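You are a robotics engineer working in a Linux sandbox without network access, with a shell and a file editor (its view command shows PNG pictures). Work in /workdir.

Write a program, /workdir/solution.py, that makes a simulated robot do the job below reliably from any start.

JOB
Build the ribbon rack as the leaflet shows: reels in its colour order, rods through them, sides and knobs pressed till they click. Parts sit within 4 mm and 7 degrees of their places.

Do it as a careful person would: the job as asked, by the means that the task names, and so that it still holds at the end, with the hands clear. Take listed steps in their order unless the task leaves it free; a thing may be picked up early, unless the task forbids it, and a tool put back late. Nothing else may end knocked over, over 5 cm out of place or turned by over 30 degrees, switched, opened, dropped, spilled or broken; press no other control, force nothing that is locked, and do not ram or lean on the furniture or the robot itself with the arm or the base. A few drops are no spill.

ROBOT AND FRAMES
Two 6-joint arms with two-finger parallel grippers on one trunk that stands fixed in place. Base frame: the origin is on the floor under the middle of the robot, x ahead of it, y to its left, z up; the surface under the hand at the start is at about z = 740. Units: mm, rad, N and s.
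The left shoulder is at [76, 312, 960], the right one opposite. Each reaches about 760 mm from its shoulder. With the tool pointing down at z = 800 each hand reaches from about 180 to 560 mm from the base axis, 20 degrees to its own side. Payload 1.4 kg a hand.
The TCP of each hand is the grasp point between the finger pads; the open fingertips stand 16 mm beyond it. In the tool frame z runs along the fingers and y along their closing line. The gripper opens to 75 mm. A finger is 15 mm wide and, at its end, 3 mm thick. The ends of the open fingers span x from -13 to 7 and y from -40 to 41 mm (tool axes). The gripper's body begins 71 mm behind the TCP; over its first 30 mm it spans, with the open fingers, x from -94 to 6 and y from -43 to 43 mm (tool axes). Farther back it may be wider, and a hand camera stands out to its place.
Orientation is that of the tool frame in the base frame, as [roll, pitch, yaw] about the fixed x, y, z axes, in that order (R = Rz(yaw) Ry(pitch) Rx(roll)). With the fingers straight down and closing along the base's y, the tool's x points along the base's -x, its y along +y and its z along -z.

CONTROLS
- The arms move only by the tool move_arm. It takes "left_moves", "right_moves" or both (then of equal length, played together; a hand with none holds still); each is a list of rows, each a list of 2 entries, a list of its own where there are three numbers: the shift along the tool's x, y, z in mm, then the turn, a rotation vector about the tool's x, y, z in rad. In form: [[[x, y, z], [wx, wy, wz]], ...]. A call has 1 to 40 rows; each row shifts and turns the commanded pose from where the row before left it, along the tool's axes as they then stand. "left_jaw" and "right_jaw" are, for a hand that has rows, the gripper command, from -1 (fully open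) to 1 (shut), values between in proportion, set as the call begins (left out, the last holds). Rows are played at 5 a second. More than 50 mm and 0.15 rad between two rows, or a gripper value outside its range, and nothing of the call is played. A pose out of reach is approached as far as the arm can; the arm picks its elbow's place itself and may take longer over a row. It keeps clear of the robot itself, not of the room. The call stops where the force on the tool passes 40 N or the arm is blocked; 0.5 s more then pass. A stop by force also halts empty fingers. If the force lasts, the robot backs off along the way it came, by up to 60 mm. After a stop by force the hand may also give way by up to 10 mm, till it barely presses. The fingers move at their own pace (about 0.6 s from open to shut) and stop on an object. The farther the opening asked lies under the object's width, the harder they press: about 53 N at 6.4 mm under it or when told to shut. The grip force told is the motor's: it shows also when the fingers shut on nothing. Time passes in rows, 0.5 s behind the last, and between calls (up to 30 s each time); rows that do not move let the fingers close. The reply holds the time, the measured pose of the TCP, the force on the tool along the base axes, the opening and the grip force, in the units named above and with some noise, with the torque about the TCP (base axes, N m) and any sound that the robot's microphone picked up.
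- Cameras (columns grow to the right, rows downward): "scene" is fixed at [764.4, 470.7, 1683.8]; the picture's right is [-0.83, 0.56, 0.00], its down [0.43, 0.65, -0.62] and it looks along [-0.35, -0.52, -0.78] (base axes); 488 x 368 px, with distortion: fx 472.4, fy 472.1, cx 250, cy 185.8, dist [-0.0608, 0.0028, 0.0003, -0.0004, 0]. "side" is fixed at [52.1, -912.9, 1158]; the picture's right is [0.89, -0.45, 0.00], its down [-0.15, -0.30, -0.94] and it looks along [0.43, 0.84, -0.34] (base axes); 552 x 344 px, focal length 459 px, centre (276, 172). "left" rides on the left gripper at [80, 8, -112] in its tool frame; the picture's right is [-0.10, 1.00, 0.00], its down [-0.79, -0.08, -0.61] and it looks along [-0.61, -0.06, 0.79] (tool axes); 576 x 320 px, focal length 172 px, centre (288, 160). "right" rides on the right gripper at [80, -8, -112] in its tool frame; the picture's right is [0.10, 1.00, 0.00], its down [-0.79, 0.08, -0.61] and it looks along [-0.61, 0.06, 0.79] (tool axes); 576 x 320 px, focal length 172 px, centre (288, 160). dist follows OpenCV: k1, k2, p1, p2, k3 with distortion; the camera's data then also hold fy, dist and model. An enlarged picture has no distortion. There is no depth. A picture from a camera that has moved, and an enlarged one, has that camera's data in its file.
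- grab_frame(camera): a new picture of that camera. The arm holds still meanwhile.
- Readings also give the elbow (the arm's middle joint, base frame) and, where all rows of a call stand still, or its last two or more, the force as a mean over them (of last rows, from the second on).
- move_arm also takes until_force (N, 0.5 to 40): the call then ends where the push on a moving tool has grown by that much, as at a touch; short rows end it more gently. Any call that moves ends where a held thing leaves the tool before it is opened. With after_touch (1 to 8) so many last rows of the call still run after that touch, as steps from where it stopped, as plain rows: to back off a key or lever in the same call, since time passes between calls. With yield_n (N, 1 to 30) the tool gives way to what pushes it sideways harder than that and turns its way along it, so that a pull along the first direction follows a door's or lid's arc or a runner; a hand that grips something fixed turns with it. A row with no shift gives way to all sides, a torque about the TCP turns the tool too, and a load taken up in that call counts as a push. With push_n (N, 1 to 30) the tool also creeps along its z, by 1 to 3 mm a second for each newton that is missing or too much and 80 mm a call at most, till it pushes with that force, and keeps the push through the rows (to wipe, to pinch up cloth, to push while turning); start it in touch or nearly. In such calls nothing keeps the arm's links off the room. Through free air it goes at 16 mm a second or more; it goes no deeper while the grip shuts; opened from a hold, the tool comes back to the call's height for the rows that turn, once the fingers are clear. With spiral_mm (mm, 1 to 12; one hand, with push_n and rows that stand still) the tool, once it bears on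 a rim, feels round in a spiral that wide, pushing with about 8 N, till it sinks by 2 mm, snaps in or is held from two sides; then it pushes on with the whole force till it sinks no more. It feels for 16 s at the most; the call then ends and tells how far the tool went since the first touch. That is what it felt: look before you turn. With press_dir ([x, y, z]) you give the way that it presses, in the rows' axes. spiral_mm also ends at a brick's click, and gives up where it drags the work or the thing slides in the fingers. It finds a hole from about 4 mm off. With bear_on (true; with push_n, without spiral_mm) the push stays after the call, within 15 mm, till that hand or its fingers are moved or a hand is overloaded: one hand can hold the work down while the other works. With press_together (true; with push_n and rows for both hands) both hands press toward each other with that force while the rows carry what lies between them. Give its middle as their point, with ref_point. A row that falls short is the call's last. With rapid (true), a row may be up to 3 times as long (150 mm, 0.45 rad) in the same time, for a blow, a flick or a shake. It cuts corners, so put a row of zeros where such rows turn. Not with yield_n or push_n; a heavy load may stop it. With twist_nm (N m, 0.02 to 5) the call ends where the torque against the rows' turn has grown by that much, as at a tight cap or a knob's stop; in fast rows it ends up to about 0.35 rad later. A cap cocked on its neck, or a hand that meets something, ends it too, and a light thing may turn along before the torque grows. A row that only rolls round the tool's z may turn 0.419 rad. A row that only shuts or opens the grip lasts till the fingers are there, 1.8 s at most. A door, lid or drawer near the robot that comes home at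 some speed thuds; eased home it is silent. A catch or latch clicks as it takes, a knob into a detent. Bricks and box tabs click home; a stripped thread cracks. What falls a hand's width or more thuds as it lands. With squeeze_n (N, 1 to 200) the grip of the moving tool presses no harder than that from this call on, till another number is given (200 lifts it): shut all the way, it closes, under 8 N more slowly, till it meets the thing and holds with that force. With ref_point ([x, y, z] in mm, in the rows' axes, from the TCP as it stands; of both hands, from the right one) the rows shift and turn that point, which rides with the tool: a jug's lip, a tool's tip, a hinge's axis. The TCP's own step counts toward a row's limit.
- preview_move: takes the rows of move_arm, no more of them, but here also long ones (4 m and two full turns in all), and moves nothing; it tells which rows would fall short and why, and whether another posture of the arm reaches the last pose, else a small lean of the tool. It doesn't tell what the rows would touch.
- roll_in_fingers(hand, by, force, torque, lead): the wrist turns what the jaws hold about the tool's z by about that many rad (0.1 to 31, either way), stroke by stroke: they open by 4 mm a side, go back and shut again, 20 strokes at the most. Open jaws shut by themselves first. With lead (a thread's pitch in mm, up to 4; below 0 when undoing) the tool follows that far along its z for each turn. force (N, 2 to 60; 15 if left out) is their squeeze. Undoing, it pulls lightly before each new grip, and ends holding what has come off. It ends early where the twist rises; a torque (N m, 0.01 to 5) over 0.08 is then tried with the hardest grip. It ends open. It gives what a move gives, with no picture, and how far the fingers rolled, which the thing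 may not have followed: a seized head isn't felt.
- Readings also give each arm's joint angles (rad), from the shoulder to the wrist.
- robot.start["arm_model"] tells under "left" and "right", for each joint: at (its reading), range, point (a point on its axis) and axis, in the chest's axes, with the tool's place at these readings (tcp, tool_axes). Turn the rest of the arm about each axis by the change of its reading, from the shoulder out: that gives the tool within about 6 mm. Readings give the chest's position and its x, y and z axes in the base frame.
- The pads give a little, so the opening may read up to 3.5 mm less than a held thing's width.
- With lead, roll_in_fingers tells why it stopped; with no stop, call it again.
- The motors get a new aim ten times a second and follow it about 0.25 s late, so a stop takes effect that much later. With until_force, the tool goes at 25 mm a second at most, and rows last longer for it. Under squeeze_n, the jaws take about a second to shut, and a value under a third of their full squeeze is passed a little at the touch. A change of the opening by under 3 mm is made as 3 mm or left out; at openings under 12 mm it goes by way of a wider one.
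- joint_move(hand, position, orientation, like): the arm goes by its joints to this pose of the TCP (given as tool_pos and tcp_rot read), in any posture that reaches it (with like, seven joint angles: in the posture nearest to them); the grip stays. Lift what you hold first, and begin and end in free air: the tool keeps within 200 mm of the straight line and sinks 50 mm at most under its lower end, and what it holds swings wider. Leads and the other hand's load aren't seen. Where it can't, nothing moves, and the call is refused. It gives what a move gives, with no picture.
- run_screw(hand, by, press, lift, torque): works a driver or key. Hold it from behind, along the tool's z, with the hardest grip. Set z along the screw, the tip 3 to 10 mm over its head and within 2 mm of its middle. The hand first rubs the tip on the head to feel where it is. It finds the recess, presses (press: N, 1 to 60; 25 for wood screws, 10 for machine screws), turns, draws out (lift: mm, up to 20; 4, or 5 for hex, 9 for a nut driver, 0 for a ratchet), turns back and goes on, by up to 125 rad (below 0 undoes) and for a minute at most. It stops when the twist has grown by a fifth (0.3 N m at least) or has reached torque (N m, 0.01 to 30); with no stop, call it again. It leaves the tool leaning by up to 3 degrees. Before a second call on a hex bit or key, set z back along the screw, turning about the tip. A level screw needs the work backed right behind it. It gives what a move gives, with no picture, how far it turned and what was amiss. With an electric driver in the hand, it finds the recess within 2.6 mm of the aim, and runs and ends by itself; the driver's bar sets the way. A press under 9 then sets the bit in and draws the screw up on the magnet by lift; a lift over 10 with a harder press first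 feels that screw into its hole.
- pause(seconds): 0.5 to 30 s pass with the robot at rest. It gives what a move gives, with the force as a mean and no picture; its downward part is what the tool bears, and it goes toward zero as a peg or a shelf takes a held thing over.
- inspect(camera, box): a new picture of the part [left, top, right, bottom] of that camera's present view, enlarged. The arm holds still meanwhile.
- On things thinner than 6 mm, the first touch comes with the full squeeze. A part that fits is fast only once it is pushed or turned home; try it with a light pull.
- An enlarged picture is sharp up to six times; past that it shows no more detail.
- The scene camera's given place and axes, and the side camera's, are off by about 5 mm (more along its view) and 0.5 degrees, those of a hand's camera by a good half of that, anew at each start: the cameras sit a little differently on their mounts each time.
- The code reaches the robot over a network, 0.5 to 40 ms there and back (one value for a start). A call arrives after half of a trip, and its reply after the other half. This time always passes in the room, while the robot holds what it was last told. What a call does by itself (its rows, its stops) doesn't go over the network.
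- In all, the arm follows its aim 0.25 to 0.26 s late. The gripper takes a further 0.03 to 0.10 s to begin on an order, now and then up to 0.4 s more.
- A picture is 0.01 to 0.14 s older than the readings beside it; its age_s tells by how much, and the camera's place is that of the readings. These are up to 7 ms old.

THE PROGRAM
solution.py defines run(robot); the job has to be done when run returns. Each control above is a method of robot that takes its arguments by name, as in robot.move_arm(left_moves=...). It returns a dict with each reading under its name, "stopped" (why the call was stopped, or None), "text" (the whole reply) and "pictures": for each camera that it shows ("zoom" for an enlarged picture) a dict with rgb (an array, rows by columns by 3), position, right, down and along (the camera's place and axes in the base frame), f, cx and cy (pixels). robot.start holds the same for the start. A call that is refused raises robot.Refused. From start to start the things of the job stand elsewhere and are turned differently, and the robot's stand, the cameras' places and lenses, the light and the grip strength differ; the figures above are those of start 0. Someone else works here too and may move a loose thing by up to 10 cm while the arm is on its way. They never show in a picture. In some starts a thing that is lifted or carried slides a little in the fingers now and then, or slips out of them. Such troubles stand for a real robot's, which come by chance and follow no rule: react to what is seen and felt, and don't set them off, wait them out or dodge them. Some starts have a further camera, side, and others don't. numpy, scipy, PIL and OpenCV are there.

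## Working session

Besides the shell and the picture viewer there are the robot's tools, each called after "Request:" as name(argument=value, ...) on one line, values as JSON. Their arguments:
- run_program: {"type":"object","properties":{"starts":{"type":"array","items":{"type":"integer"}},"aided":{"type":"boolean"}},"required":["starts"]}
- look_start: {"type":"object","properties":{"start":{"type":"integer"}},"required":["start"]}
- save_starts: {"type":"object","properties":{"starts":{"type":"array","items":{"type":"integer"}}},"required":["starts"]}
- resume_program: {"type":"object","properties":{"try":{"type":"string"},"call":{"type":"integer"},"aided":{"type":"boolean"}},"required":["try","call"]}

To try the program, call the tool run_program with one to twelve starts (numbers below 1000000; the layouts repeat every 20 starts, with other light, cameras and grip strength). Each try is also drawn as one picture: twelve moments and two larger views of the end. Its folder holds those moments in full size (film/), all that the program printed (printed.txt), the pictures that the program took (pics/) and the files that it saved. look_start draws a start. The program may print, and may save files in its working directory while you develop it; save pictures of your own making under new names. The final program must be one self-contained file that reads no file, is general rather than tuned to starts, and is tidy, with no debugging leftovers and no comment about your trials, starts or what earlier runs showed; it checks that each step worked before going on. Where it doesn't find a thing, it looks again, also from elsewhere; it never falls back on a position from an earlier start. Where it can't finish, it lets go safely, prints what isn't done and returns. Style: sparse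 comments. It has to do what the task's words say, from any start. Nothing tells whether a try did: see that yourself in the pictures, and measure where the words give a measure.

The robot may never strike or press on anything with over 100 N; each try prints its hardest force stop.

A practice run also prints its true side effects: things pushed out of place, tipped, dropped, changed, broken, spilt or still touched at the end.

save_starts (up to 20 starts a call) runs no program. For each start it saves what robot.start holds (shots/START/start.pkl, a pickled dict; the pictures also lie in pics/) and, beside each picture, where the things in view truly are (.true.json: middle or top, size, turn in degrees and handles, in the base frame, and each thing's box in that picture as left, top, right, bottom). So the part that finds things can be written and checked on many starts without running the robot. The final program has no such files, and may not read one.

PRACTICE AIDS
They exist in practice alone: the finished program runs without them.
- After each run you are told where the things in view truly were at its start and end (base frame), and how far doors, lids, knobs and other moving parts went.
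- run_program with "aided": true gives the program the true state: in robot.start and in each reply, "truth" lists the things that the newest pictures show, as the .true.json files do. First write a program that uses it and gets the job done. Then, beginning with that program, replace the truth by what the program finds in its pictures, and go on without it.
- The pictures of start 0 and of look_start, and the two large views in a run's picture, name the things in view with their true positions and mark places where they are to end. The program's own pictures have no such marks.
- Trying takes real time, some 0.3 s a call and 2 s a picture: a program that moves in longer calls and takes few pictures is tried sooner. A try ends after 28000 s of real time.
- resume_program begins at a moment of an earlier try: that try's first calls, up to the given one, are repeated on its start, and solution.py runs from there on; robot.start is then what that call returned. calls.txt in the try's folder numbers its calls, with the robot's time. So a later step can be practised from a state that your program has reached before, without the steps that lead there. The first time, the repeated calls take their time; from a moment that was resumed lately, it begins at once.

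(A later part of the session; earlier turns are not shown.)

```bash
cd /workdir && cat src/k_job.py src/c_kit.py src/c_kit2.py src/a_math.py; cat hooks.py go.sh
```

```text
VANTAGES = (None, 300, 110)


def leaflet():
    """The parts in the leaflet's order, with their places on the base."""
    back, front = ("teal", "blue", "purple", "pink"), ("red", "orange", "yellow", "green")
    steps = [(f"{c} reel", pose((ROW, (k - 1.5) * PITCH, AXLE)) @ turn(EZ, 180)) for k, c in enumerate(back[::-1])]
    steps += [(f"{c} reel", pose((-ROW, (1.5 - k) * PITCH, AXLE))) for k, c in enumerate(front)]
    steps += [("left side", pose((0, SIDE_Y, DECK))), ("right side", pose((0, -SIDE_Y, DECK))),
              ("left rod", pose((ROW, HEAD_Y, AXLE))), ("right rod", pose((-ROW, HEAD_Y, AXLE))),
              ("right knob", pose((-ROW, KNOB_Y, AXLE))), ("left knob", pose((ROW, KNOB_Y, AXLE))), ("rail", pose((0, 0, RAIL_Z)))]
    return dict(steps)


class Job(Builder):
    def __init__(self, robot):
        super().__init__(robot)
        self.places = {self.parts[name]: place for name, place in leaflet().items()}
        self.shares, self.tries, self.carry = {}, Counter(), None

    def missing(self):
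        """The loose parts that the scene camera shows much less well in their places than it did."""
        view = self.picture("scene", self.scene)
        sets, _ = fit([view], self.scenery(), list(self.parts.values()), {self.scene: spread(0.5, 0.001)}, NARROW)
        held = [arm.load for arm in self.arms] + self.built + self.lost
        robot = [b for arm in self.arms for b in arm.hand() + arm.limb()] + self.keep_out[::2]
        shares = {part: agreement(sets, [part], 0.6) for part in [self.base, *self.places] if part not in held
                  and min(b.distance(np.linspace(part.centre, self.scene.T[:3, 3], 80), 25) for b in robot) >= 25}
        return {part: share for part, share in shares.items() if share < min(0.35, self.shares.get(part, 1) - 0.15)}

    def survey(self):
        """Find anew whatever has been dropped or moved."""
        if not (self.lost or self.suspects or self.missing()):
            return
        for arm in self.arms:
            self.park(arm)
        missing = self.missing()
        for part in [self.base, *self.places]:
            if part in self.lost or part in self.suspects or part in missing:
                before = part.T
                if not self.find(part, VANTAGES):
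                    raise Snag(f"the {part.name} is not to be found")
                self.lost = [p for p in self.lost if p is not part]
                self.suspects.discard(part)
                self.shares[part] = missing.get(part, 1) if norm(part.at - before[:3, 3]) < 3 else 1

    def give_up(self, arm):
        self.lost.append(arm.load)
        arm.load = None
        self.jaws(arm, arm.width + 10)

    def recover(self):
        """Bring both hands clear after a snag."""
        self.call("pause", seconds=1)
        for arm in self.arms:
            self.relax(arm)
            if arm.load and self.clicks:
                self.count_in(arm.load, self.places[arm.load])
                arm.load = None
            elif arm.load and arm.opening < arm.width - 4:
                self.give_up(arm)
        for arm in sorted(self.arms, key=lambda a: bool(a.load)):
            if self.room_at(arm, arm.posture, self.fixtures(arm.load), limit=12) < 12:
                try:
                    self.draw_out(arm) if arm.load else self.release(arm)
                except Snag:
                    if arm.load and self.on_axle(arm.load):
                        self.give_up(arm)
                    self.play({arm: arm.aims([self.raised(arm, arm.posture, arm.tool[2, 3] + 40)])})

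    def bring_near(self):
        """Move the rail to where it can be taken, if the rack will be in the way of that."""
        rail, coming = self.parts["rail"], []
        for part, place in self.places.items():
            if part is not rail:
                coming.append(copy.copy(part))
                coming[-1].T = self.base.T @ place
        if all(arm.load is not rail for arm in self.arms):
            self.carry = plan_carry(self, rail, self.base.T @ way_in(rail, self.places[rail]), self.arms, coming)
            if self.carry.rest is None:
                return
            self.pick(rail, self.carry)
        self.put_down(self.carry.arm, self.carry.rest, coming)

    def install(self, part):
        place, self.clicks = self.places[part], 0
        self.tries[part] += 1
        for arm in self.arms:
            if arm.load and self.tries[part] % 2:
                self.put_down(arm)
        self.survey()
        if part.kind in ("reel", "rail") and self.sits(part, place) and all(arm.load is not part for arm in self.arms):
            return self.count_in(part, place)
        getattr(self, "set_" + part.kind)(*self.fetch(part, place), place)

    def persist(self, step, done=lambda: False, tries=7):
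        for n in range(tries):
            try:
                if n:
                    self.recover()
                return done() or step()
            except Snag:
                if n == tries - 1:
                    raise

    def prepare(self):
        self.persist(self.stand_by)
        for arm in self.arms:
            self.persist(lambda: self.wake(arm), tries=3)
        self.persist(lambda: self.survey() or self.bring_near())

    def build(self):
        for part in self.places:
            self.persist(lambda: self.install(part), lambda: part in self.built)

    def stand_by(self):
        for arm in self.arms:
            self.relax(arm)
        for arm in self.arms:
            self.park(arm)

    def wind_up(self):
        """Put down what is held and take the hands clear."""
        for arm in self.arms:
            if arm.load:
                self.put_down(arm)
        for arm in self.arms:
            self.park(arm)


def run(robot):
    try:
        job = Job(robot)
    except Snag as snag:
        print(f"Nothing is done: {snag}.")
        return
    try:
        job.prepare()
        job.build()
    except Snag as snag:
        print(f"Gave up: {snag}.")
    try:
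        job.persist(job.wind_up, tries=3)
    except Snag as snag:
        print(f"The hands may not be clear: {snag}.")
    left = [part.name for part in job.places if part not in job.built]
    print("Not in the rack: " + ", ".join(left) + "." if left else "The rack is built.")
# The kit's drawing. Its frame lies on the mat, under the middle of the rack; the label faces -x.
MAT, TABLE, BLOCK = (118, 129, 128), (187, 163, 112), (143, 126, 92)
WALNUT, OAK, WHITE, BORE = (109, 84, 65), (181, 134, 81), (210, 206, 198), (95, 92, 88)
SHADOW, PLASTIC = (45, 30, 20), (38, 38, 38)
RIBBON = dict(red=(198, 65, 58), orange=(199, 117, 48), yellow=(218, 193, 59), green=(73, 135, 69),
              teal=(65, 166, 147), blue=(64, 100, 164), purple=(113, 76, 140), pink=(190, 122, 128))
MAT_X, MAT_Y, GRID = (-115, 185), (-430, 430), 20
DECK, ROW, PITCH, SIDE_Y, AXLE, SIDE_TOP = 18.0, 45.0, 26.45, 61.1, 45.2, 89.6
HEAD_Y, KNOB_Y, RAIL_Z = 67.0, -77.0, 95.4
CRADLES = dict(red=(115, -165), blue=(115, -235), purple=(-45, -165), green=(-45, -235),
               teal=(115, 165), yellow=(115, 235), orange=(-45, 165), pink=(-45, 235))
STORE_X = 35


def mat_solids():
    s = [box(MAT_X, MAT_Y, (-10, 0), MAT), box((-3000, 3000), (-3000, 3000), (-40, -10), TABLE, edges=False)]
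    for x, y in CRADLES.values():
        s += [box((x + k * 16.7, x + k * 24.7), (y - 10.7, y + 10.7), (0, 7.1), BLOCK) for k in (-1, 1)]
    for g in (-1, 1):
        s.append(box((131, 159), (g * 36, g * 44), (0, 7.7), BLOCK))
        for k in (-1, 1):
            s.append(box((STORE_X + k * 9, STORE_X + k * 14), (g * 190, g * 210), (0, 3.7), BLOCK))
            s.append(box((STORE_X - 35, STORE_X + 35), (g * 375 + k * 6.6, g * 375 + k * 11.6), (0, 11.7), BLOCK))
            s += [box((x - 4, x + 4), (g * 305 + k * 5.7, g * 305 + k * 10.5), (0, 18.8), BLOCK) for x in (-15, 85)]
    return s


def base_solids():
    s = [box((-91.7, 84.7), (-84.7, 84.7), (0, DECK - 0.1), WALNUT),
         box((-89, -73.7), (-40, 40), (DECK - 1, DECK + 0.2), (235, 232, 220))]
    for g in (-1, 1):
        x = g * ROW
        s.append(box((-40.6, 40.6), (g * 54.8, g * 67.4), (DECK - 1, DECK + 0.05), SHADOW))
        s += [box((x + k * 19.8, x + k * 24.9), (-54.3, 54.3), (DECK, DECK + 7.9), WALNUT) for k in (-1, 1)]
        s += [box((x - 19.8, x + 19.8), (k * PITCH - 1.5, k * PITCH + 1.5), (DECK, DECK + 7.9), WALNUT) for k in range(-2, 3)]
    return s


def reel_solids(colour):
    return [cylinder(1, (-10.7, -9.5), 27, WHITE), cylinder(1, (9.5, 10.7), 27, WHITE),
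            cylinder(1, (-9.5, 9.5), 26.6, colour), cylinder(1, (-10.75, 10.75), 23, colour),
            cylinder(1, (-10.8, 10.8), 10.5, WHITE), cylinder(1, (-10.85, 10.85), 7.8, BORE)]


def side_solids():
    """Origin at the middle of the shoulder that comes to lie on the deck."""
    top = SIDE_TOP - DECK
    holes = [cylinder(1, (-5.9, 5.9), 5.7, (90, 60, 32), at=(g * ROW, 0, AXLE - DECK)) for g in (-1, 1)]
    return [box((-71.7, 71.7), (-5.85, 5.85), (0, top - 0.2), OAK), box((-40, 40), (-5.85, 5.85), (-12.3, 0), OAK),
            cylinder(2, (top - 0.2, top + 10.4), 4, OAK)] + holes


def rod_solids():
    """Origin under the head; the tip points along -y."""
    return [cylinder(1, (1.5, 14.5), 11.1, OAK), cylinder(1, (0, 16), 9.3, OAK), cylinder(1, (-144, 0), 4.95, OAK),
            cylinder(1, (-148, -144), 3.3, OAK, edges=False)]


def knob_solids():
    """The hole opens toward +y."""
    return [cylinder(1, (-8.3, 9.9), 11, WALNUT), cylinder(1, (-10, -8.3), 9.2, WALNUT), cylinder(1, (9, 9.95), 5.1, SHADOW)]


def rail_solids():
    holes = [cylinder(2, (-5.8, 5.8), 4.65, SHADOW, at=(0, g * SIDE_Y, 0)) for g in (-1, 1)]
    return [box((-10.75, 10.75), (-75.7, 75.7), (-5.75, 5.75), WALNUT)] + holes


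def kit_bodies():
    """Every part where the kit stores it."""
    bodies = [Body("mat", mat_solids(), pose()), Body("base", base_solids(), pose()),
              Body("rail", rail_solids(), pose((145, 0, 14)))]
    bodies += [Body(c + " reel", reel_solids(RIBBON[c]), pose((x, y, 27)), "reel") for c, (x, y) in CRADLES.items()]
    for word, g in (("left", 1), ("right", -1)):
        bodies += [Body(word + " side", side_solids(), pose((STORE_X, g * 375, 12.5)), "side"),
                   Body(word + " rod", rod_solids(), pose((STORE_X - 66, g * 305, 19), rot(EZ * np.pi / 2)), "rod"),
                   Body(word + " knob", knob_solids(), pose((STORE_X, g * 200, 10.8)), "knob")]
    return {b.name: b for b in bodies}
def finger_solids(sign):
    """One finger in the tool's axes, its pad at y = 0."""
    def piece(*levels, **kw):
        return hull([(x, sign * y, z) for z, back, outer in levels for x in (back, 6.5) for y in (0, outer)], PLASTIC, **kw)
    fin = [(x, sign * y, z) for x, z, outer in ((-50, -30, 8), (-50, -57, 20), (-94, -45, 12), (-94, -57, 14)) for y in (0, outer)]
    return [piece((16, -5, 2.2), (-12, -30, 7.3)), piece((-12, -30, 7.3), (-30, -52, 14), (-52, -52, 23.5)),
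            piece((-52, -52, 23.5), (-76, -48, 23.5), edges=False), hull(fin, PLASTIC, edges=False)]


def palm_solids():
    return [box((-94, 7), (-43, 43), (-92, -64), PLASTIC, edges=False),
            cylinder(2, (-200, -92), 32, PLASTIC, at=(-44, 0, 0), edges=False)]


def camera_solids(y):
    cube = lattice((-14, 14), (-14, 14), (-26, 2)) @ rot(-0.66 * EY).T + (80, y, -112)
    stick = [(x, y + dy, z + dz) for x, z in ((-14, -150), (85, -130)) for dy in (-8, 8) for dz in (-9, 9)]
    return [hull(cube, PLASTIC, edges=False), hull(stick, PLASTIC, edges=False)]
import contextlib
import copy
import itertools
from collections import Counter, namedtuple

import cv2
import numpy as np
from scipy.spatial import ConvexHull
from scipy.spatial.transform import Rotation

EX, EY, EZ = np.eye(3)
RANDOM = np.random.default_rng(0)


def rot(v):
    v = np.asarray(v, float)
    return cv2.Rodrigues(v)[0] if v.ndim == 1 else Rotation.from_rotvec(v.reshape(-1, 3)).as_matrix().reshape(v.shape + (3,))


def rotvec(R):
    return Rotation.from_matrix(R).as_rotvec()


def unit(v):
    v = np.asarray(v, float)
    return v / (np.linalg.norm(v, axis=-1, keepdims=True) + 1e-12)


def norm(v):
    return float(np.linalg.norm(v))


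def pose(p=(0, 0, 0), R=np.eye(3)):
    T = np.zeros(np.broadcast_shapes(np.shape(p)[:-1], np.shape(R)[:-2]) + (4, 4))
    T[..., :3, :3], T[..., :3, 3], T[..., 3, 3] = R, p, 1
    return T


def turn(axis, degrees):
    return pose(R=rot(np.multiply.outer(np.radians(degrees), axis)))


def inv(T):
    return np.linalg.inv(T)


def apply(T, X):
    return np.asarray(X, float) @ T[:3, :3].T + T[:3, 3]


def nudged(T, d):
    """T shifted by d[:3] and turned about its own origin by d[3:], both in the outer frame."""
    d = np.asarray(d, float)
    return pose(T[..., :3, 3] + d[..., :3], rot(d[..., 3:]) @ T[..., :3, :3] if d.shape[-1] > 3 else T[..., :3, :3])


def gap(A, B):
    """The nudge that takes A to B."""
    return np.concatenate([B[..., :3, 3] - A[..., :3, 3], rotvec(B[..., :3, :3] @ A[..., :3, :3].swapaxes(-1, -2))], -1)


def lever(offset):
    """Turns a nudge about one point into the same nudge about the point `offset` farther."""
    A = np.eye(6)
    A[:3, 3:] = np.cross(offset, np.eye(3))
    return A


def swing(a, b):
    """The least rotation that takes direction a to direction b."""
    c = np.cross(unit(a), unit(b))
    return rot(unit(c) * np.arctan2(norm(c), unit(a) @ unit(b)))


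def lattice(*axes):
    return np.stack(np.meshgrid(*axes, indexing="ij"), -1).reshape(-1, len(axes))
import os, pickle, sys, time, traceback
np.set_printoptions(suppress=True, linewidth=200, precision=1, floatmode="fixed")
LOG = open("log.txt", "w"); SPENT = {}; N = dict(call=0, pic=0, depth=0, snags=[], off={}, truth=[])
def say(*a): print("  " * N["depth"] + " ".join(str(x) for x in a), file=LOG, flush=True)
DUMP = open("dump.pkl", "wb")
def dump(*a): pickle.dump(a, DUMP); DUMP.flush()
def tname(b): return dict(reel=b.name.split()[0] + " ribbon reel", side="rack side", rod="rod", knob="rod knob", rail="top rail", base="rack base")[b.kind]
def truth_of(b):
    tr = [t for t in N["truth"] if t["name"] == tname(b)]
    if tr and "kit" in N:
        t = min(tr, key=lambda t: norm(np.array(t["centre"]) - N["kit"] - b.centre)); return np.array(t["centre"]) - N["kit"] - b.centre, t, len(tr)
def watch():
    job = N.get("job")
    for b in job.parts.values() if job else ():
        got = b.name != "mat" and truth_of(b)
        if got and (got[2] == 2 or b.kind in ("reel", "rail", "base")):
            d = got[0] * (norm(got[0]) > 6)
            if norm(d - N["off"].get(b.name, 0)) > 5: say("TRUTH", b.name, "off by", got[0], "at", got[0] + b.centre, "yaw", got[1].get("yaw"), "tilt", got[1].get("tilt")); N["off"][b.name] = d
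class Counted:
    def __init__(self, robot): self.robot, self.start, self.Refused = robot, robot.start, robot.Refused
    def __getattr__(self, name):
        def f(**kw):
            N["call"] += 1
            t0 = time.time(); r = getattr(self.robot, name)(**kw); SPENT[name] = SPENT.get(name, 0) + time.time() - t0; N["t"] = r.get("t", N.get("t"))
            N["reply"] = r
            dump("call", N["call"], name, {k: v for k, v in kw.items() if "moves" not in k}, {k: {c: {a: b for a, b in p.items() if a != "rgb"} for c, p in v.items()} if k == "pictures" else v for k, v in r.items() if k != "pictures" or name in ("inspect", "grab_frame")})
            if name in ("inspect", "grab_frame"): N["truth"] = r.get("truth") or []; watch()
            extra = [l for l in r["text"].split("\n") if l and not l.startswith(("t:", "left_", "right_", "chest", "left joints", "right joints"))]
            if name not in ("inspect", "grab_frame") and extra: say("#%d" % N["call"], name, "|".join(extra)[:300])
            return r
        return f
def overlay(view, E):
    im = cv2.resize(view.rgb, None, fx=2, fy=2, interpolation=cv2.INTER_CUBIC)
    if len(E.uv):
        X, r, w, J = E.residuals(1.5)
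        for p, t, ww, rg in zip(view.project(X)[0], E.tangent, w, E.ridge):
            q = (p + 0.5) * 2 - 0.5
            cv2.line(im, tuple(((q - 2 * t) * 16).astype(int)), tuple(((q + 2 * t) * 16).astype(int)), ((0, 255, 255) if rg else (0, 255, 0)) if ww > 0.3 else (255, 0, 0), 1, cv2.LINE_AA, 4)
    return im
def six(d): return "%s %s" % (d[:3], np.degrees(d[3:]))
def wrap(name, fn, cls=Job):
    old = getattr(cls, name); setattr(cls, name, lambda self, *a, **k: fn(old, self, *a, **k))
_fit = fit
def fit(views, *a, **k):
    out = _fit(views, *a, **k); N["last"] = out[0]; return out
def shot(tag):
    N["pic"] += 1; os.makedirs("ov", exist_ok=True); sets = N["last"]
    for E, k in zip(sets, ("", "b", "c")): cv2.imwrite("ov/%03d%s.jpg" % (N["pic"], k), overlay(E.view, E)[..., ::-1], [cv2.IMWRITE_JPEG_QUALITY, 70])
    return "%s p%d ag %.2f" % (tag, N["pic"], agreement(sets))
def lean(b):
    R = b.T[:3, :3]
    if b.kind in ("reel", "rod", "knob"): return np.degrees(np.arcsin(np.clip(R[:, 1] * np.sign(R[1, 1]), -1, 1)))[[2, 0]] * (1, -1)
    return np.degrees(rotvec(R if R[0, 0] > 0 else R @ rot(np.pi * EZ)))
def h_look(old, self, arm, loose=(), *a, **k):
    T0 = arm.tool; B0 = {b: (arm.grip if b is arm.load else b.T) for b in [*dict(loose), self.base]}
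    try: seen = old(self, arm, loose, *a, **k)
    except Snag: say(shot("LOOK FAILED " + arm.name[0])); raise
    out = [shot("#%d look %s" % (N["call"], arm.name[0])), "d%.1f b%.2f" % (norm(T0[:3, 3] - arm.tool[:3, 3]), seen[self.base])]
    for b, T in B0.items():
        if b is self.base and norm(b.at - T[:3, 3]) < 1: continue
        out += ["| %.2f" % seen[b] if b is not self.base else "| base", self.in_rack(b) if b is arm.load else b.at, "r", lean(b)]
        if b is arm.load: out += ["slip %.1f" % np.degrees(gap(T, arm.grip)[4])] + ["tip %s" % self.in_rack(b, (0, -148, 0))] * (b.kind == "rod")
        got = truth_of(b)
        if got and norm(got[0]) > 2: out += ["err", got[0]]
    say(*out)
    return seen
def h_move(name):
    def f(old, self, arm, goal, *a, **k):
        c = N["call"]; r = old(self, arm, goal, *a, **k); goal = a[-1] if a and name == "glide" else goal
        say(name, "x%d" % (N["call"] - c), "miss", six(gap(goal, arm.tool))) if N["call"] > c else 0; return r
    return f
def h_step(name):
    def f(old, self, *a, **k):
        say("#%d t%.0f" % (N["call"], N.get("t", 0)), name, *[getattr(x, "name") for x in a if hasattr(x, "name")], *["%s cost %.1f w%.0f z%s rest %s" % (x.arm.name, x.cost, x.width, x.tool[:3, 2], None if x.rest is None else x.rest[:2, 3]) for x in a if isinstance(x, Carry)]); N["depth"] += 1
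        try: r = old(self, *a, **k)
        except Snag as e:
            if not hasattr(e, "told"): say("SNAG", e); N["snags"].append(str(e)); e.told = 1
            raise
        finally: N["depth"] -= 1
        if name == "find": say(shot("found" if r else "NOT FOUND"), a[0].centre, lean(a[0]), (truth_of(a[0]) or [None])[0])
        if name == "find_in_hand": say(shot("slid" if r else "same"), (truth_of(a[0].load) or [None])[0])
        if name in ("install", "prepare"): checkpoint(self, a[0].name if a else "ready")
        return r
    return f
def h_seat(old, self, arm):
    m = arm.mount; old(self, arm); say(shot("mount"), six(gap(m, arm.mount)))
def h_jaws(old, self, arm, *a, **k):
    old(self, arm, *a, **k); a[0] or say("jaws", arm.name[0], arm.opening)
def h_missing(old, self):
    r = old(self); r and say(shot("missing"), {b.name: round(v, 2) for b, v in r.items()}); return r
def h_play(old, self, aims, free=True, **k):
    try: return old(self, aims, free, **k)
    finally:
        if sys._getframe(2).f_code.co_name == "press": say("push", *["%s F %s at %s" % (a.name, a.force, a.tool[:3, 3]) for a in aims])
_refit = refit
def refit(views, bodies, part, starts, *a, **k):
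    r = _refit(views, bodies, part, starts, *a, **k); say("refit %.2f" % r, part.centre, lean(part), len(views), "views"); return r
wrap("look", h_look); wrap("seat_camera", h_seat); wrap("jaws", h_jaws); wrap("missing", h_missing); wrap("play", h_play)
for n in ("glide", "settle", "steer"): wrap(n, h_move(n))
for n in dir(Job):
    if n in ("wake", "pick", "put_down", "shed", "find", "find_in_hand", "recover", "install", "prepare", "wind_up") or n.startswith(("set_", "press")): wrap(n, h_step(n))
def state_of(job):
    keep = lambda o, skip: {k: v for k, v in vars(o).items() if k not in skip}
    names = lambda bs: [b.name for b in bs]
    state = dict(arms=[dict(keep(a, ("chain", "fingers", "palm", "links", "load")), load=a.load and a.load.name) for a in job.arms],
                 parts={n: b.T for n, b in job.parts.items()}, call=N["call"], pic=N["pic"], scene=job.scene.T, kit=N.get("kit"),
                 lists={k: names(getattr(job, k)) for k in ("built", "lost", "moved", "suspects")}, shares={b.name: v for b, v in job.shares.items()},
                 carry=job.carry and (job.carry.cost, job.carry.arm.name, job.carry.width, job.carry.tool, job.carry.rest))
    return state
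def h_dump(name):
    def f(old, self, *a, **k):
        short = lambda x: ("arm", x.name) if isinstance(x, Arm) else ("part", x.name) if isinstance(x, Body) else {b.name: v for b, v in x.items()} if isinstance(x, dict) else None if isinstance(x, list) else x
        dump("state", N["call"], name, [short(x) for x in a], k, state_of(self)); return old(self, *a, **k)
    return f
for n in ("look", "look_held", "find_in_hand", "find", "missing", "fetch", "put_down", "hover"): wrap(n, h_dump(n))
_note = Arm.note_drag
def note_drag(self): dump("drag", N["call"], self.name, self.aim, self.q, self.heading, self.run, self.drag(self.q), self.chain.weight(self.q)); _note(self)
Arm.note_drag = note_drag
def checkpoint(job, tag):
    state = state_of(job)
    if not os.path.exists("ck_start.pkl"): pickle.dump(job.robot.start, open("ck_start.pkl", "wb"))
    pickle.dump(state, open("ck_%d.pkl" % N["call"], "wb")); say("CHECKPOINT", tag, "call", N["call"])
def restore(robot, run, call):
    state = pickle.load(open("%s/ck_%d.pkl" % (run, call), "rb")); robot.start = pickle.load(open(run + "/ck_start.pkl", "rb"))
    job = Job(robot); job.scene.T = state["scene"]; N.update(call=call, kit=state["kit"])
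    for n, T in state["parts"].items(): job.parts[n].T = T
    for a, s in zip(job.arms, state["arms"]): vars(a).update({k: v for k, v in s.items() if k != "drag"}, load=s["load"] and job.parts[s["load"]])
    for k, v in state["lists"].items(): setattr(job, k, type(getattr(job, k))(job.parts[n] for n in v))
    job.shares = {job.parts[n]: v for n, v in state["shares"].items()}
    if state["carry"]: job.carry = Carry(state["carry"][0], job.arms[state["carry"][1] == "right"], *state["carry"][2:])
    return job
def h_recover(old, self):
    checkpoint(self, "before recover"); return old(self)
wrap("recover", h_recover)
_init = Job.__init__
def __init(self, robot):
    _init(self, robot); N["job"] = self
    for t in robot.start.get("truth") or []:
        if t["name"] == "rack base" and "kit" not in N: N["kit"] = np.array(t["centre"]) * (1, 1, 0) + (3.5, 0, 750)
Job.__init__ = __init
_run = run
def run(robot):
    t0 = time.time(); robot = Counted(robot)
    try:
        if "RESUME" in globals():
            job = restore(robot, *RESUME[:2])
            if len(RESUME) > 2: exec(RESUME[2])
            else: job.persist(job.recover) if job.lost or job.suspects or any(a.load for a in job.arms) else 0; job.build(); job.wind_up()
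        else: _run(robot)
    except Exception: say(traceback.format_exc()); print("CRASH")
    say("END took", round(time.time() - t0), "cpu", round(time.process_time()), {k: round(v) for k, v in SPENT.items()}, N.get("t"), N["call"], N["snags"])
#!/bin/bash
# go.sh [run call [code]]: dev build, resumed from that checkpoint if given
cd /workdir
if [ -n "$1" ]; then python3 - "$@" > /tmp/ck.py <<'P'
import sys; print("RESUME = %r" % (("/workdir/runs/" + sys.argv[1], int(sys.argv[2]), *sys.argv[3:]),))
P
python3 build.py z hooks.py /tmp/ck.py; else python3 build.py z hooks.py; fi
cd /tmp && python3 -c "exec(compile(open('/workdir/solution.py').read(),'s','exec'))"
```

```bash
cd /workdir && ls runs | tail -14 && grep -n "SNAG" runs/029_*/log.txt | cut -c1-200
```

```text
027_start29
028_start29
029_start49
029_start51
029_start53
029_start54
029_start55
029_start57
029_start58
029_start59
029_start62
029_start64
029_start66
029_start67
runs/029_start51/log.txt:220:    SNAG the yellow reel does not go in
runs/029_start51/log.txt:276:    SNAG the yellow reel does not go in
runs/029_start55/log.txt:366:    SNAG the right side does not find its slot
runs/029_start55/log.txt:501:    SNAG the grip on the knob missed
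runs/029_start55/log.txt:596:    SNAG the rail is not where it was
runs/029_start57/log.txt:321:    SNAG the green reel does not go in
runs/029_start57/log.txt:470:    SNAG the right side does not find its slot
runs/029_start57/log.txt:515:    SNAG the right side does not find its slot
runs/029_start57/log.txt:577:    SNAG the right side does not find its slot
runs/029_start57/log.txt:589:    SNAG the right hand does not know its way
runs/029_start57/log.txt:639:    SNAG the right hand does not know its way
runs/029_start57/log.txt:654:    SNAG the right hand does not know its way
runs/029_start57/log.txt:705:    SNAG the right hand does not know its way
runs/029_start58/log.txt:64:    SNAG the left hand cannot get there
runs/029_start58/log.txt:293:    SNAG the left side does not find its slot
runs/029_start58/log.txt:426:    SNAG the grip on the rod missed
runs/029_start58/log.txt:449:  SNAG there is no way to take the right rod
runs/029_start58/log.txt:453:  SNAG there is no way to take the right rod
runs/029_start58/log.txt:457:  SNAG there is no way to take the right rod
runs/029_start58/log.txt:461:  SNAG there is no way to take the right rod
runs/029_start58/log.txt:465:  SNAG there is no way to take the right rod
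runs/029_start58/log.txt:469:  SNAG there is no way to take the right rod
runs/029_start59/log.txt:433:    SNAG the grip on the knob missed
runs/029_start59/log.txt:575:    SNAG the left knob does not click
runs/029_start59/log.txt:590:    SNAG the right hand cannot get there
runs/029_start59/log.txt:601:  SNAG there is no way to take the left knob
runs/029_start59/log.txt:605:  SNAG there is no way to take the left knob
runs/029_start59/log.txt:609:  SNAG there is no way to take the left knob
runs/029_start59/log.txt:613:  SNAG there is no way to take the left knob
runs/029_start59/log.txt:617:  SNAG there is no way to take the left knob
runs/029_start62/log.txt:497:    SNAG the right knob does not click
runs/029_start64/log.txt:106:    SNAG the right hand cannot get there
runs/029_start66/log.txt:463:    SNAG the grip on the knob missed
runs/029_start67/log.txt:451:    SNAG the grip on the knob missed
```

```bash
cd /workdir && sed -n 489,503p runs/029_start55/log.txt | cut -c1-220; echo; sed -n 451,465p runs/029_start66/log.txt | cut -c1-220; echo;  sed -n 440,453p runs/029_start67/log.txt | cut -c1-220; echo; grep -h "jaws r" runs/029_*/log.txt | awk '{print $3}' | sort -n | tr '\n' ' '
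```

```text
    glide x1 miss [ 0.4  4.2 -2.6] [0.3 0.3 0.0]
    #578 look l p167 ag 0.72 d0.5 b0.77 | 0.49 [-44.2  68.4  44.4] r [ 0.5 -0.3] slip -0.0 tip [-44.2 -79.6  43.2] err [1.3 1.2 1.1]
    glide x1 miss [ 0.8 -1.6 -2.5] [-0.3  0.1  0.3]
CHECKPOINT right rod call 580
#580 t987 install right knob
  #581 t987 pick right knob right cost 7.1 w22 z[ 0.0  0.7 -0.7] rest None
    #585 look r p168 ag 0.75 d2.3 b0.87 | 0.92 [  35.2 -200.1   10.8] r [-0.0  0.3]
    glide x1 miss [ 1.2 -0.5 -1.4] [-0.0 -0.2 -0.3]
    #587 look r p169 ag 0.72 d0.6 b0.92 | 0.88 [  35.1 -199.2   10.8] r [-0.0  0.1]
    glide x1 miss [ 2.0 -1.2 -0.2] [-0.1 -0.6 -0.1]
    settle x3 miss [-1.6  0.4 -1.9] [ 0.2  0.5 -0.2]
    jaws r 28.2
    SNAG the grip on the knob missed
CHECKPOINT before recover call 592
#592 t1013 recover

    glide x1 miss [ 1.3  4.0 -0.5] [ 0.6 -0.4 -0.0]
    #518 look l p151 ag 0.63 d0.4 b0.60 | 0.42 [-44.7  68.4  44.6] r [0.6 0.3] slip -0.0 tip [-44.8 -79.6  43.1]
    glide x1 miss [-0.0 -3.9  1.0] [-0.6 -0.3  0.2]
CHECKPOINT right rod call 520
#520 t882 install right knob
  #521 t882 pick right knob right cost 5.9 w22 z[ 0.0  0.7 -0.7] rest None
    #525 look r p152 ag 0.69 d2.1 b0.88 | 0.92 [  35.1 -200.3   10.8] r [-0.0  0.2]
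    glide x1 miss [ 0.3 -0.2 -2.6] [0.1 0.1 0.2]
    #527 look r p153 ag 0.68 d0.4 b0.91 | 0.84 [  35.1 -199.1   10.8] r [-0.1  0.2]
    glide x1 miss [ 1.8 -0.1  0.5] [ 0.0 -0.1 -0.1]
    settle x3 miss [-1.7  0.5 -1.5] [0.1 0.2 0.3]
    jaws r 28.1
    SNAG the grip on the knob missed
CHECKPOINT before recover call 532
#532 t906 recover

    #507 look l p149 ag 0.63 d0.2 b0.49 | 0.43 [-45.2  69.6  45.3] r [ 1.0 -0.2] slip 0.0 tip [-45.3 -78.4  42.7]
    glide x1 miss [ 3.1 -1.8  1.1] [-0.6 -0.7  0.0]
CHECKPOINT right rod call 509
#509 t885 install right knob
  #510 t885 pick right knob right cost 7.2 w22 z[ 0.0  0.7 -0.7] rest None
    #514 look r p150 ag 0.65 d2.1 b0.87 | 0.88 [  35.2 -200.3   10.8] r [-0.0  0.4]
    glide x1 miss [0.8 0.0 0.1] [ 0.1  0.0 -0.1]
    #516 look r p151 ag 0.65 d0.4 b0.92 | 0.86 [  35.1 -199.3   10.7] r [-0.1  0.1]
    glide x1 miss [ 1.3 -0.8  0.3] [ 0.1 -0.0 -0.1]
    settle x2 miss [ 0.4 -0.2  0.4] [ 0.0  0.3 -0.3]
    jaws r 28.1
    SNAG the grip on the knob missed
CHECKPOINT before recover call 520
#520 t908 recover

11.3 11.3 11.3 11.3 11.3 11.4 11.4 11.4 11.4 11.4 11.4 11.5 11.5 11.5 11.6 20.1 20.1 20.2 20.2 20.2 20.2 20.2 20.2 20.2 20.3 20.3 20.3 20.3 20.3 20.3 20.3 20.3 20.3 20.3 20.3 20.3 20.3 20.3 20.4 20.5 20.5 20.5 20.5 20.5 20.5 20.5 20.5 20.5 20.5 20.5 20.5 20.5 20.5 20.5 20.5 20.8 20.8 20.8 20.9 20.9 21.0 21.1 21.1 21.1 21.1 21.2 21.2 21.3 21.4 21.4 22.2 22.8 23.6 28.1 28.1 28.1 28.2 53.1 53.5 53.5 53.5 53.5 53.5 53.5 53.5 53.5 53.5 53.5 53.5 53.5 53.5 53.6 53.6 53.6 53.6 53.6 53.6 53.6 53.6 53.6 53.6 53.6 53.6 53.6 53.6 53.6 53.6 53.6 53.6 53.6 53.6 53.6 53.6 53.6 53.6 53.6 53.6 53.6 53.6 53.6 53.6 53.6 53.6 53.6 53.6 53.6 53.6 53.6 53.6 53.6 53.6 53.6 53.6 53.6 53.6 53.6 53.6 53.6 53.6 53.6 53.6 53.6 53.6 53.6 53.6 53.6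 53.6 53.6 53.6 53.6 53.6 53.6 53.6 53.6 53.6 53.7 53.7 53.8 53.8 53.9 54.0 54.2 54.4 57.6 
```

```bash
cd /workdir && cat src/b_shapes.py; cat t24.py; cat x21.py
```

```text
class Solid:
    """A convex piece: a box, a cylinder along one axis, or the hull of some points."""

    def __init__(self, lo, hi, colour, axis=None, points=None, edges=True):
        self.lo, self.hi = np.array(lo, float), np.array(hi, float)
        self.mid, self.half = (self.lo + self.hi) / 2, (self.hi - self.lo) / 2
        self.colour, self.axis, self.edges = np.array(colour, float), axis, edges
        self.reach = norm(self.half)
        corners = np.array(list(itertools.product((-1, 1), repeat=3))) * self.half + self.mid
        if axis is not None:
            ring = self._ring(np.arange(24) * np.pi / 12)
            tip = np.eye(3)[axis]
            self.normals = np.vstack([tip, -tip, ring])
            self.offsets = self.normals @ self.mid + np.linalg.norm(self.normals * self.half, axis=1)
            self.points = np.vstack([self.mid + (ring[::2] + s * tip) * self.half for s in (-1, 1)])
            return
        self.points = corners if points is None else np.array(points, float)
        planes = np.unique(ConvexHull(self.points).equations.round(6), axis=0)
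        self.normals, self.offsets = planes[:, :3], -planes[:, 3]
        on = np.abs(self.points @ self.normals.T - self.offsets) < 1e-3
        self.lines = [(self.points[i], self.points[j]) for i, j in itertools.combinations(range(len(on)), 2)
                      if (on[i] & on[j]).sum() >= 2]

    def _ring(self, a):
        ring = np.zeros((len(a), 3))
        ring[:, (self.axis + 1) % 3], ring[:, (self.axis + 2) % 3] = np.cos(a), np.sin(a)
        return ring

    def outline(self, eye, step):
        """Points and tangents along the edges, with a cylinder's limbs as seen from eye."""
        out, lines = [], []
        if self.axis is None:
            lines = self.lines
        else:
            tip, r = np.eye(3)[self.axis], self.half[(self.axis + 1) % 3]
            n = max(12, int(2 * np.pi * r / step))
            a = (np.arange(n) + 0.5) * 2 * np.pi / n
            for s in (-1, 1):
                out.append((self.mid + (self._ring(a) + s * tip) * self.half, self._ring(a + np.pi / 2)))
            e = eye - self.mid
            u, v = e[(self.axis + 1) % 3], e[(self.axis + 2) % 3]
            if np.hypot(u, v) > r:
                limbs = self._ring(np.arctan2(v, u) + np.array([-1, 1]) * np.arccos(r / np.hypot(u, v)))
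                lines = [(self.mid + (w - tip) * self.half, self.mid + (w + tip) * self.half) for w in limbs]
        for a, b in lines:
            length = norm(b - a)
            if length > 0.6 * step:
                n = max(1, int(length / step))
                out.append((a + np.outer((np.arange(n) + 0.5) / n, b - a), np.tile((b - a) / length, (n, 1))))
        if not out:
            return np.zeros((0, 3)), np.zeros((0, 3))
        return np.vstack([o[0] for o in out]), np.vstack([o[1] for o in out])

    def skin(self):
        """Points along the edges, for telling what comes near what."""
        if self.reach > 400:
            return np.zeros((0, 3))
        return np.vstack([self.outline(self.mid + 1e3 * w, 2 + self.reach / 10)[0] for w in
                          ([EZ] if self.axis is None else np.delete(np.eye(3), self.axis, 0))])

    def distance(self, X):
        return (X @ self.normals.T - self.offsets).max(-1)


def box(x, y, z, colour, **kw):
    return Solid(*zip(sorted(x), sorted(y), sorted(z)), colour, **kw)


def cylinder(axis, span, radius, colour, at=(0, 0, 0), **kw):
    lo, hi = np.array(at, float) - radius, np.array(at, float) + radius
    lo[axis], hi[axis] = sorted(span)
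    return Solid(lo, hi, colour, axis=axis, **kw)


def hull(points, colour, **kw):
    return Solid(np.min(points, 0), np.max(points, 0), colour, points=points, **kw)


class Body:
    def __init__(self, name, solids, T, kind=None):
        self.name, self.solids, self.T, self.kind = name, solids, T, kind or name
        self.lo, self.hi = np.array([s.lo for s in solids]), np.array([s.hi for s in solids])
        self.skin = np.vstack([s.skin() for s in solids])
        self.middle = (self.lo.min(0) + self.hi.max(0)) / 2
        self.reach = norm(self.hi.max(0) - self.middle)

    @property
    def at(self):
        return self.T[:3, 3]

    @property
    def centre(self):
        return apply(self.T, self.middle)

    def surface(self, count=130):
        """Points spread evenly over the surface, measured from the middle, with their normals and colours."""
        X = RANDOM.uniform(self.lo.min(0) - 1, self.hi.max(0) + 1, (20000, 3))
        depths = [X @ s.normals.T - s.offsets for s in self.solids]
        outside = np.array([d.max(1) for d in depths])
        rows = np.flatnonzero(np.abs(outside.min(0)) < 0.5)[:count]
        owners = outside.argmin(0)[rows]
        normals = [self.solids[k].normals[depths[k][i].argmax()] for i, k in zip(rows, owners)]
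        return X[rows] - self.middle, np.array(normals), np.array([self.solids[k].colour for k in owners])

    def distance(self, X, limit):
        """Roughly the least distance of the points from the body, if it is under the limit."""
        X = (X - self.at) @ self.T[:3, :3]
        if len(X):
            for i in np.flatnonzero(((X.min(0) < self.hi + limit) & (X.max(0) > self.lo - limit)).all(1)):
                limit = min(limit, self.solids[i].distance(X).min())
        return limit


def clearance(these, those, limit=20):
    for a in these:
        skin = apply(a.T, a.skin)
        for b in those:
            if norm(a.centre - b.centre) < a.reach + b.reach + limit:
                limit = b.distance(skin, limit)
                limit = a.distance(apply(b.T, b.skin), limit)
    return limit
from rl import *
# dry run of the steps with a robot that does exactly as told and looks that see nothing new
job = job_at('024_start38', 375)
import types
def play(self, aims, free=True, **k):
    for arm, a in aims.items():
        arm.aim = a[-1]; way = arm.heading
        dr = arm.drag(a[-1]); arm.q = a[-1] - np.where(way > 0, dr[1], np.where(way < 0, dr[0], 0)); arm.slack = way.copy()
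        if arm.name + '_jaw' in k: arm.opening = max((1 - k[arm.name + '_jaw']) * 37.5, arm.width)
        if arm.load: arm.load.T = arm.tool @ arm.grip
    if sys._getframe(1).f_code.co_name == 'press': self.clicks += 1
def look(self, arm, loose=(), *a, **k): return {b: 0.8 for b in [self.base, *dict(loose)]}
Job.play, Job.look = play, look
Job.survey = lambda self: None
t0 = time.time()
for name in ('left rod', 'right rod', 'right knob', 'left knob', 'rail'):
    job.install(job.parts[name]); print(name, job.parts[name] in job.built, round(time.time() - t0))
job = job_at('024_start38', 55)
for part in list(job.places)[:10]:
    job.install(part); print(part.name, part in job.built, round(time.time() - t0))
for name in ('left knob', 'left rod', 'rail'):
    part = job.parts[name]; arms = job.arms
    job.carry = plan_carry(job, part, job.base.T @ way_in(part, job.places[part]), arms); job.pick(part, job.carry)
    arm = job.carry.arm; arm.grip = turn(EY, 50) @ arm.grip; job.shed(arm); print('shed', part.centre, round(time.time() - t0)); job.lost = []
from rl import *
import re
for run in sys.argv[1:]:
    log = open('/workdir/runs/%s/log.txt' % run).read()
    recs = records(run); calls = {r[1]: r for r in recs if r[0] == 'call'}; states = [r for r in recs if r[0] == 'state']
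    job = Job(Fake(pickle.load(open('/workdir/runs/%s/ck_start.pkl' % run, 'rb'))))
    for m in re.finditer(r'#(\d+) look r.*?\| ([\d.]+) (\[.*?\]).*\n.*glide.*\n *#(\d+) t\d+ press', log):
        c0, c = int(m[1]), int(m[4])
        s = [r for r in states if r[1] < c0][-1]; restore(job, s[5]); arm = job.arms[1]
        if arm.load.kind != 'knob': continue
        seen = np.array(m[3][1:-1].split(), float); off = seen - job.in_rack(arm.load); out = []
        for n in range(c, c + 3):
            for a in job.arms: a.read(calls[n][4])
            arm.load.T = arm.tool @ arm.grip; out.append(job.in_rack(arm.load) + off - (np.sign(seen[0]) * 45, 0, 45.2))
        print(run[-2:], c, m[2], seen - (np.sign(seen[0]) * 45, 0, 45.2), *out, 'grip', arm.grip[:3, 3], any('snap' in calls[n][4]['text'] for n in range(c, c + 7)))
```

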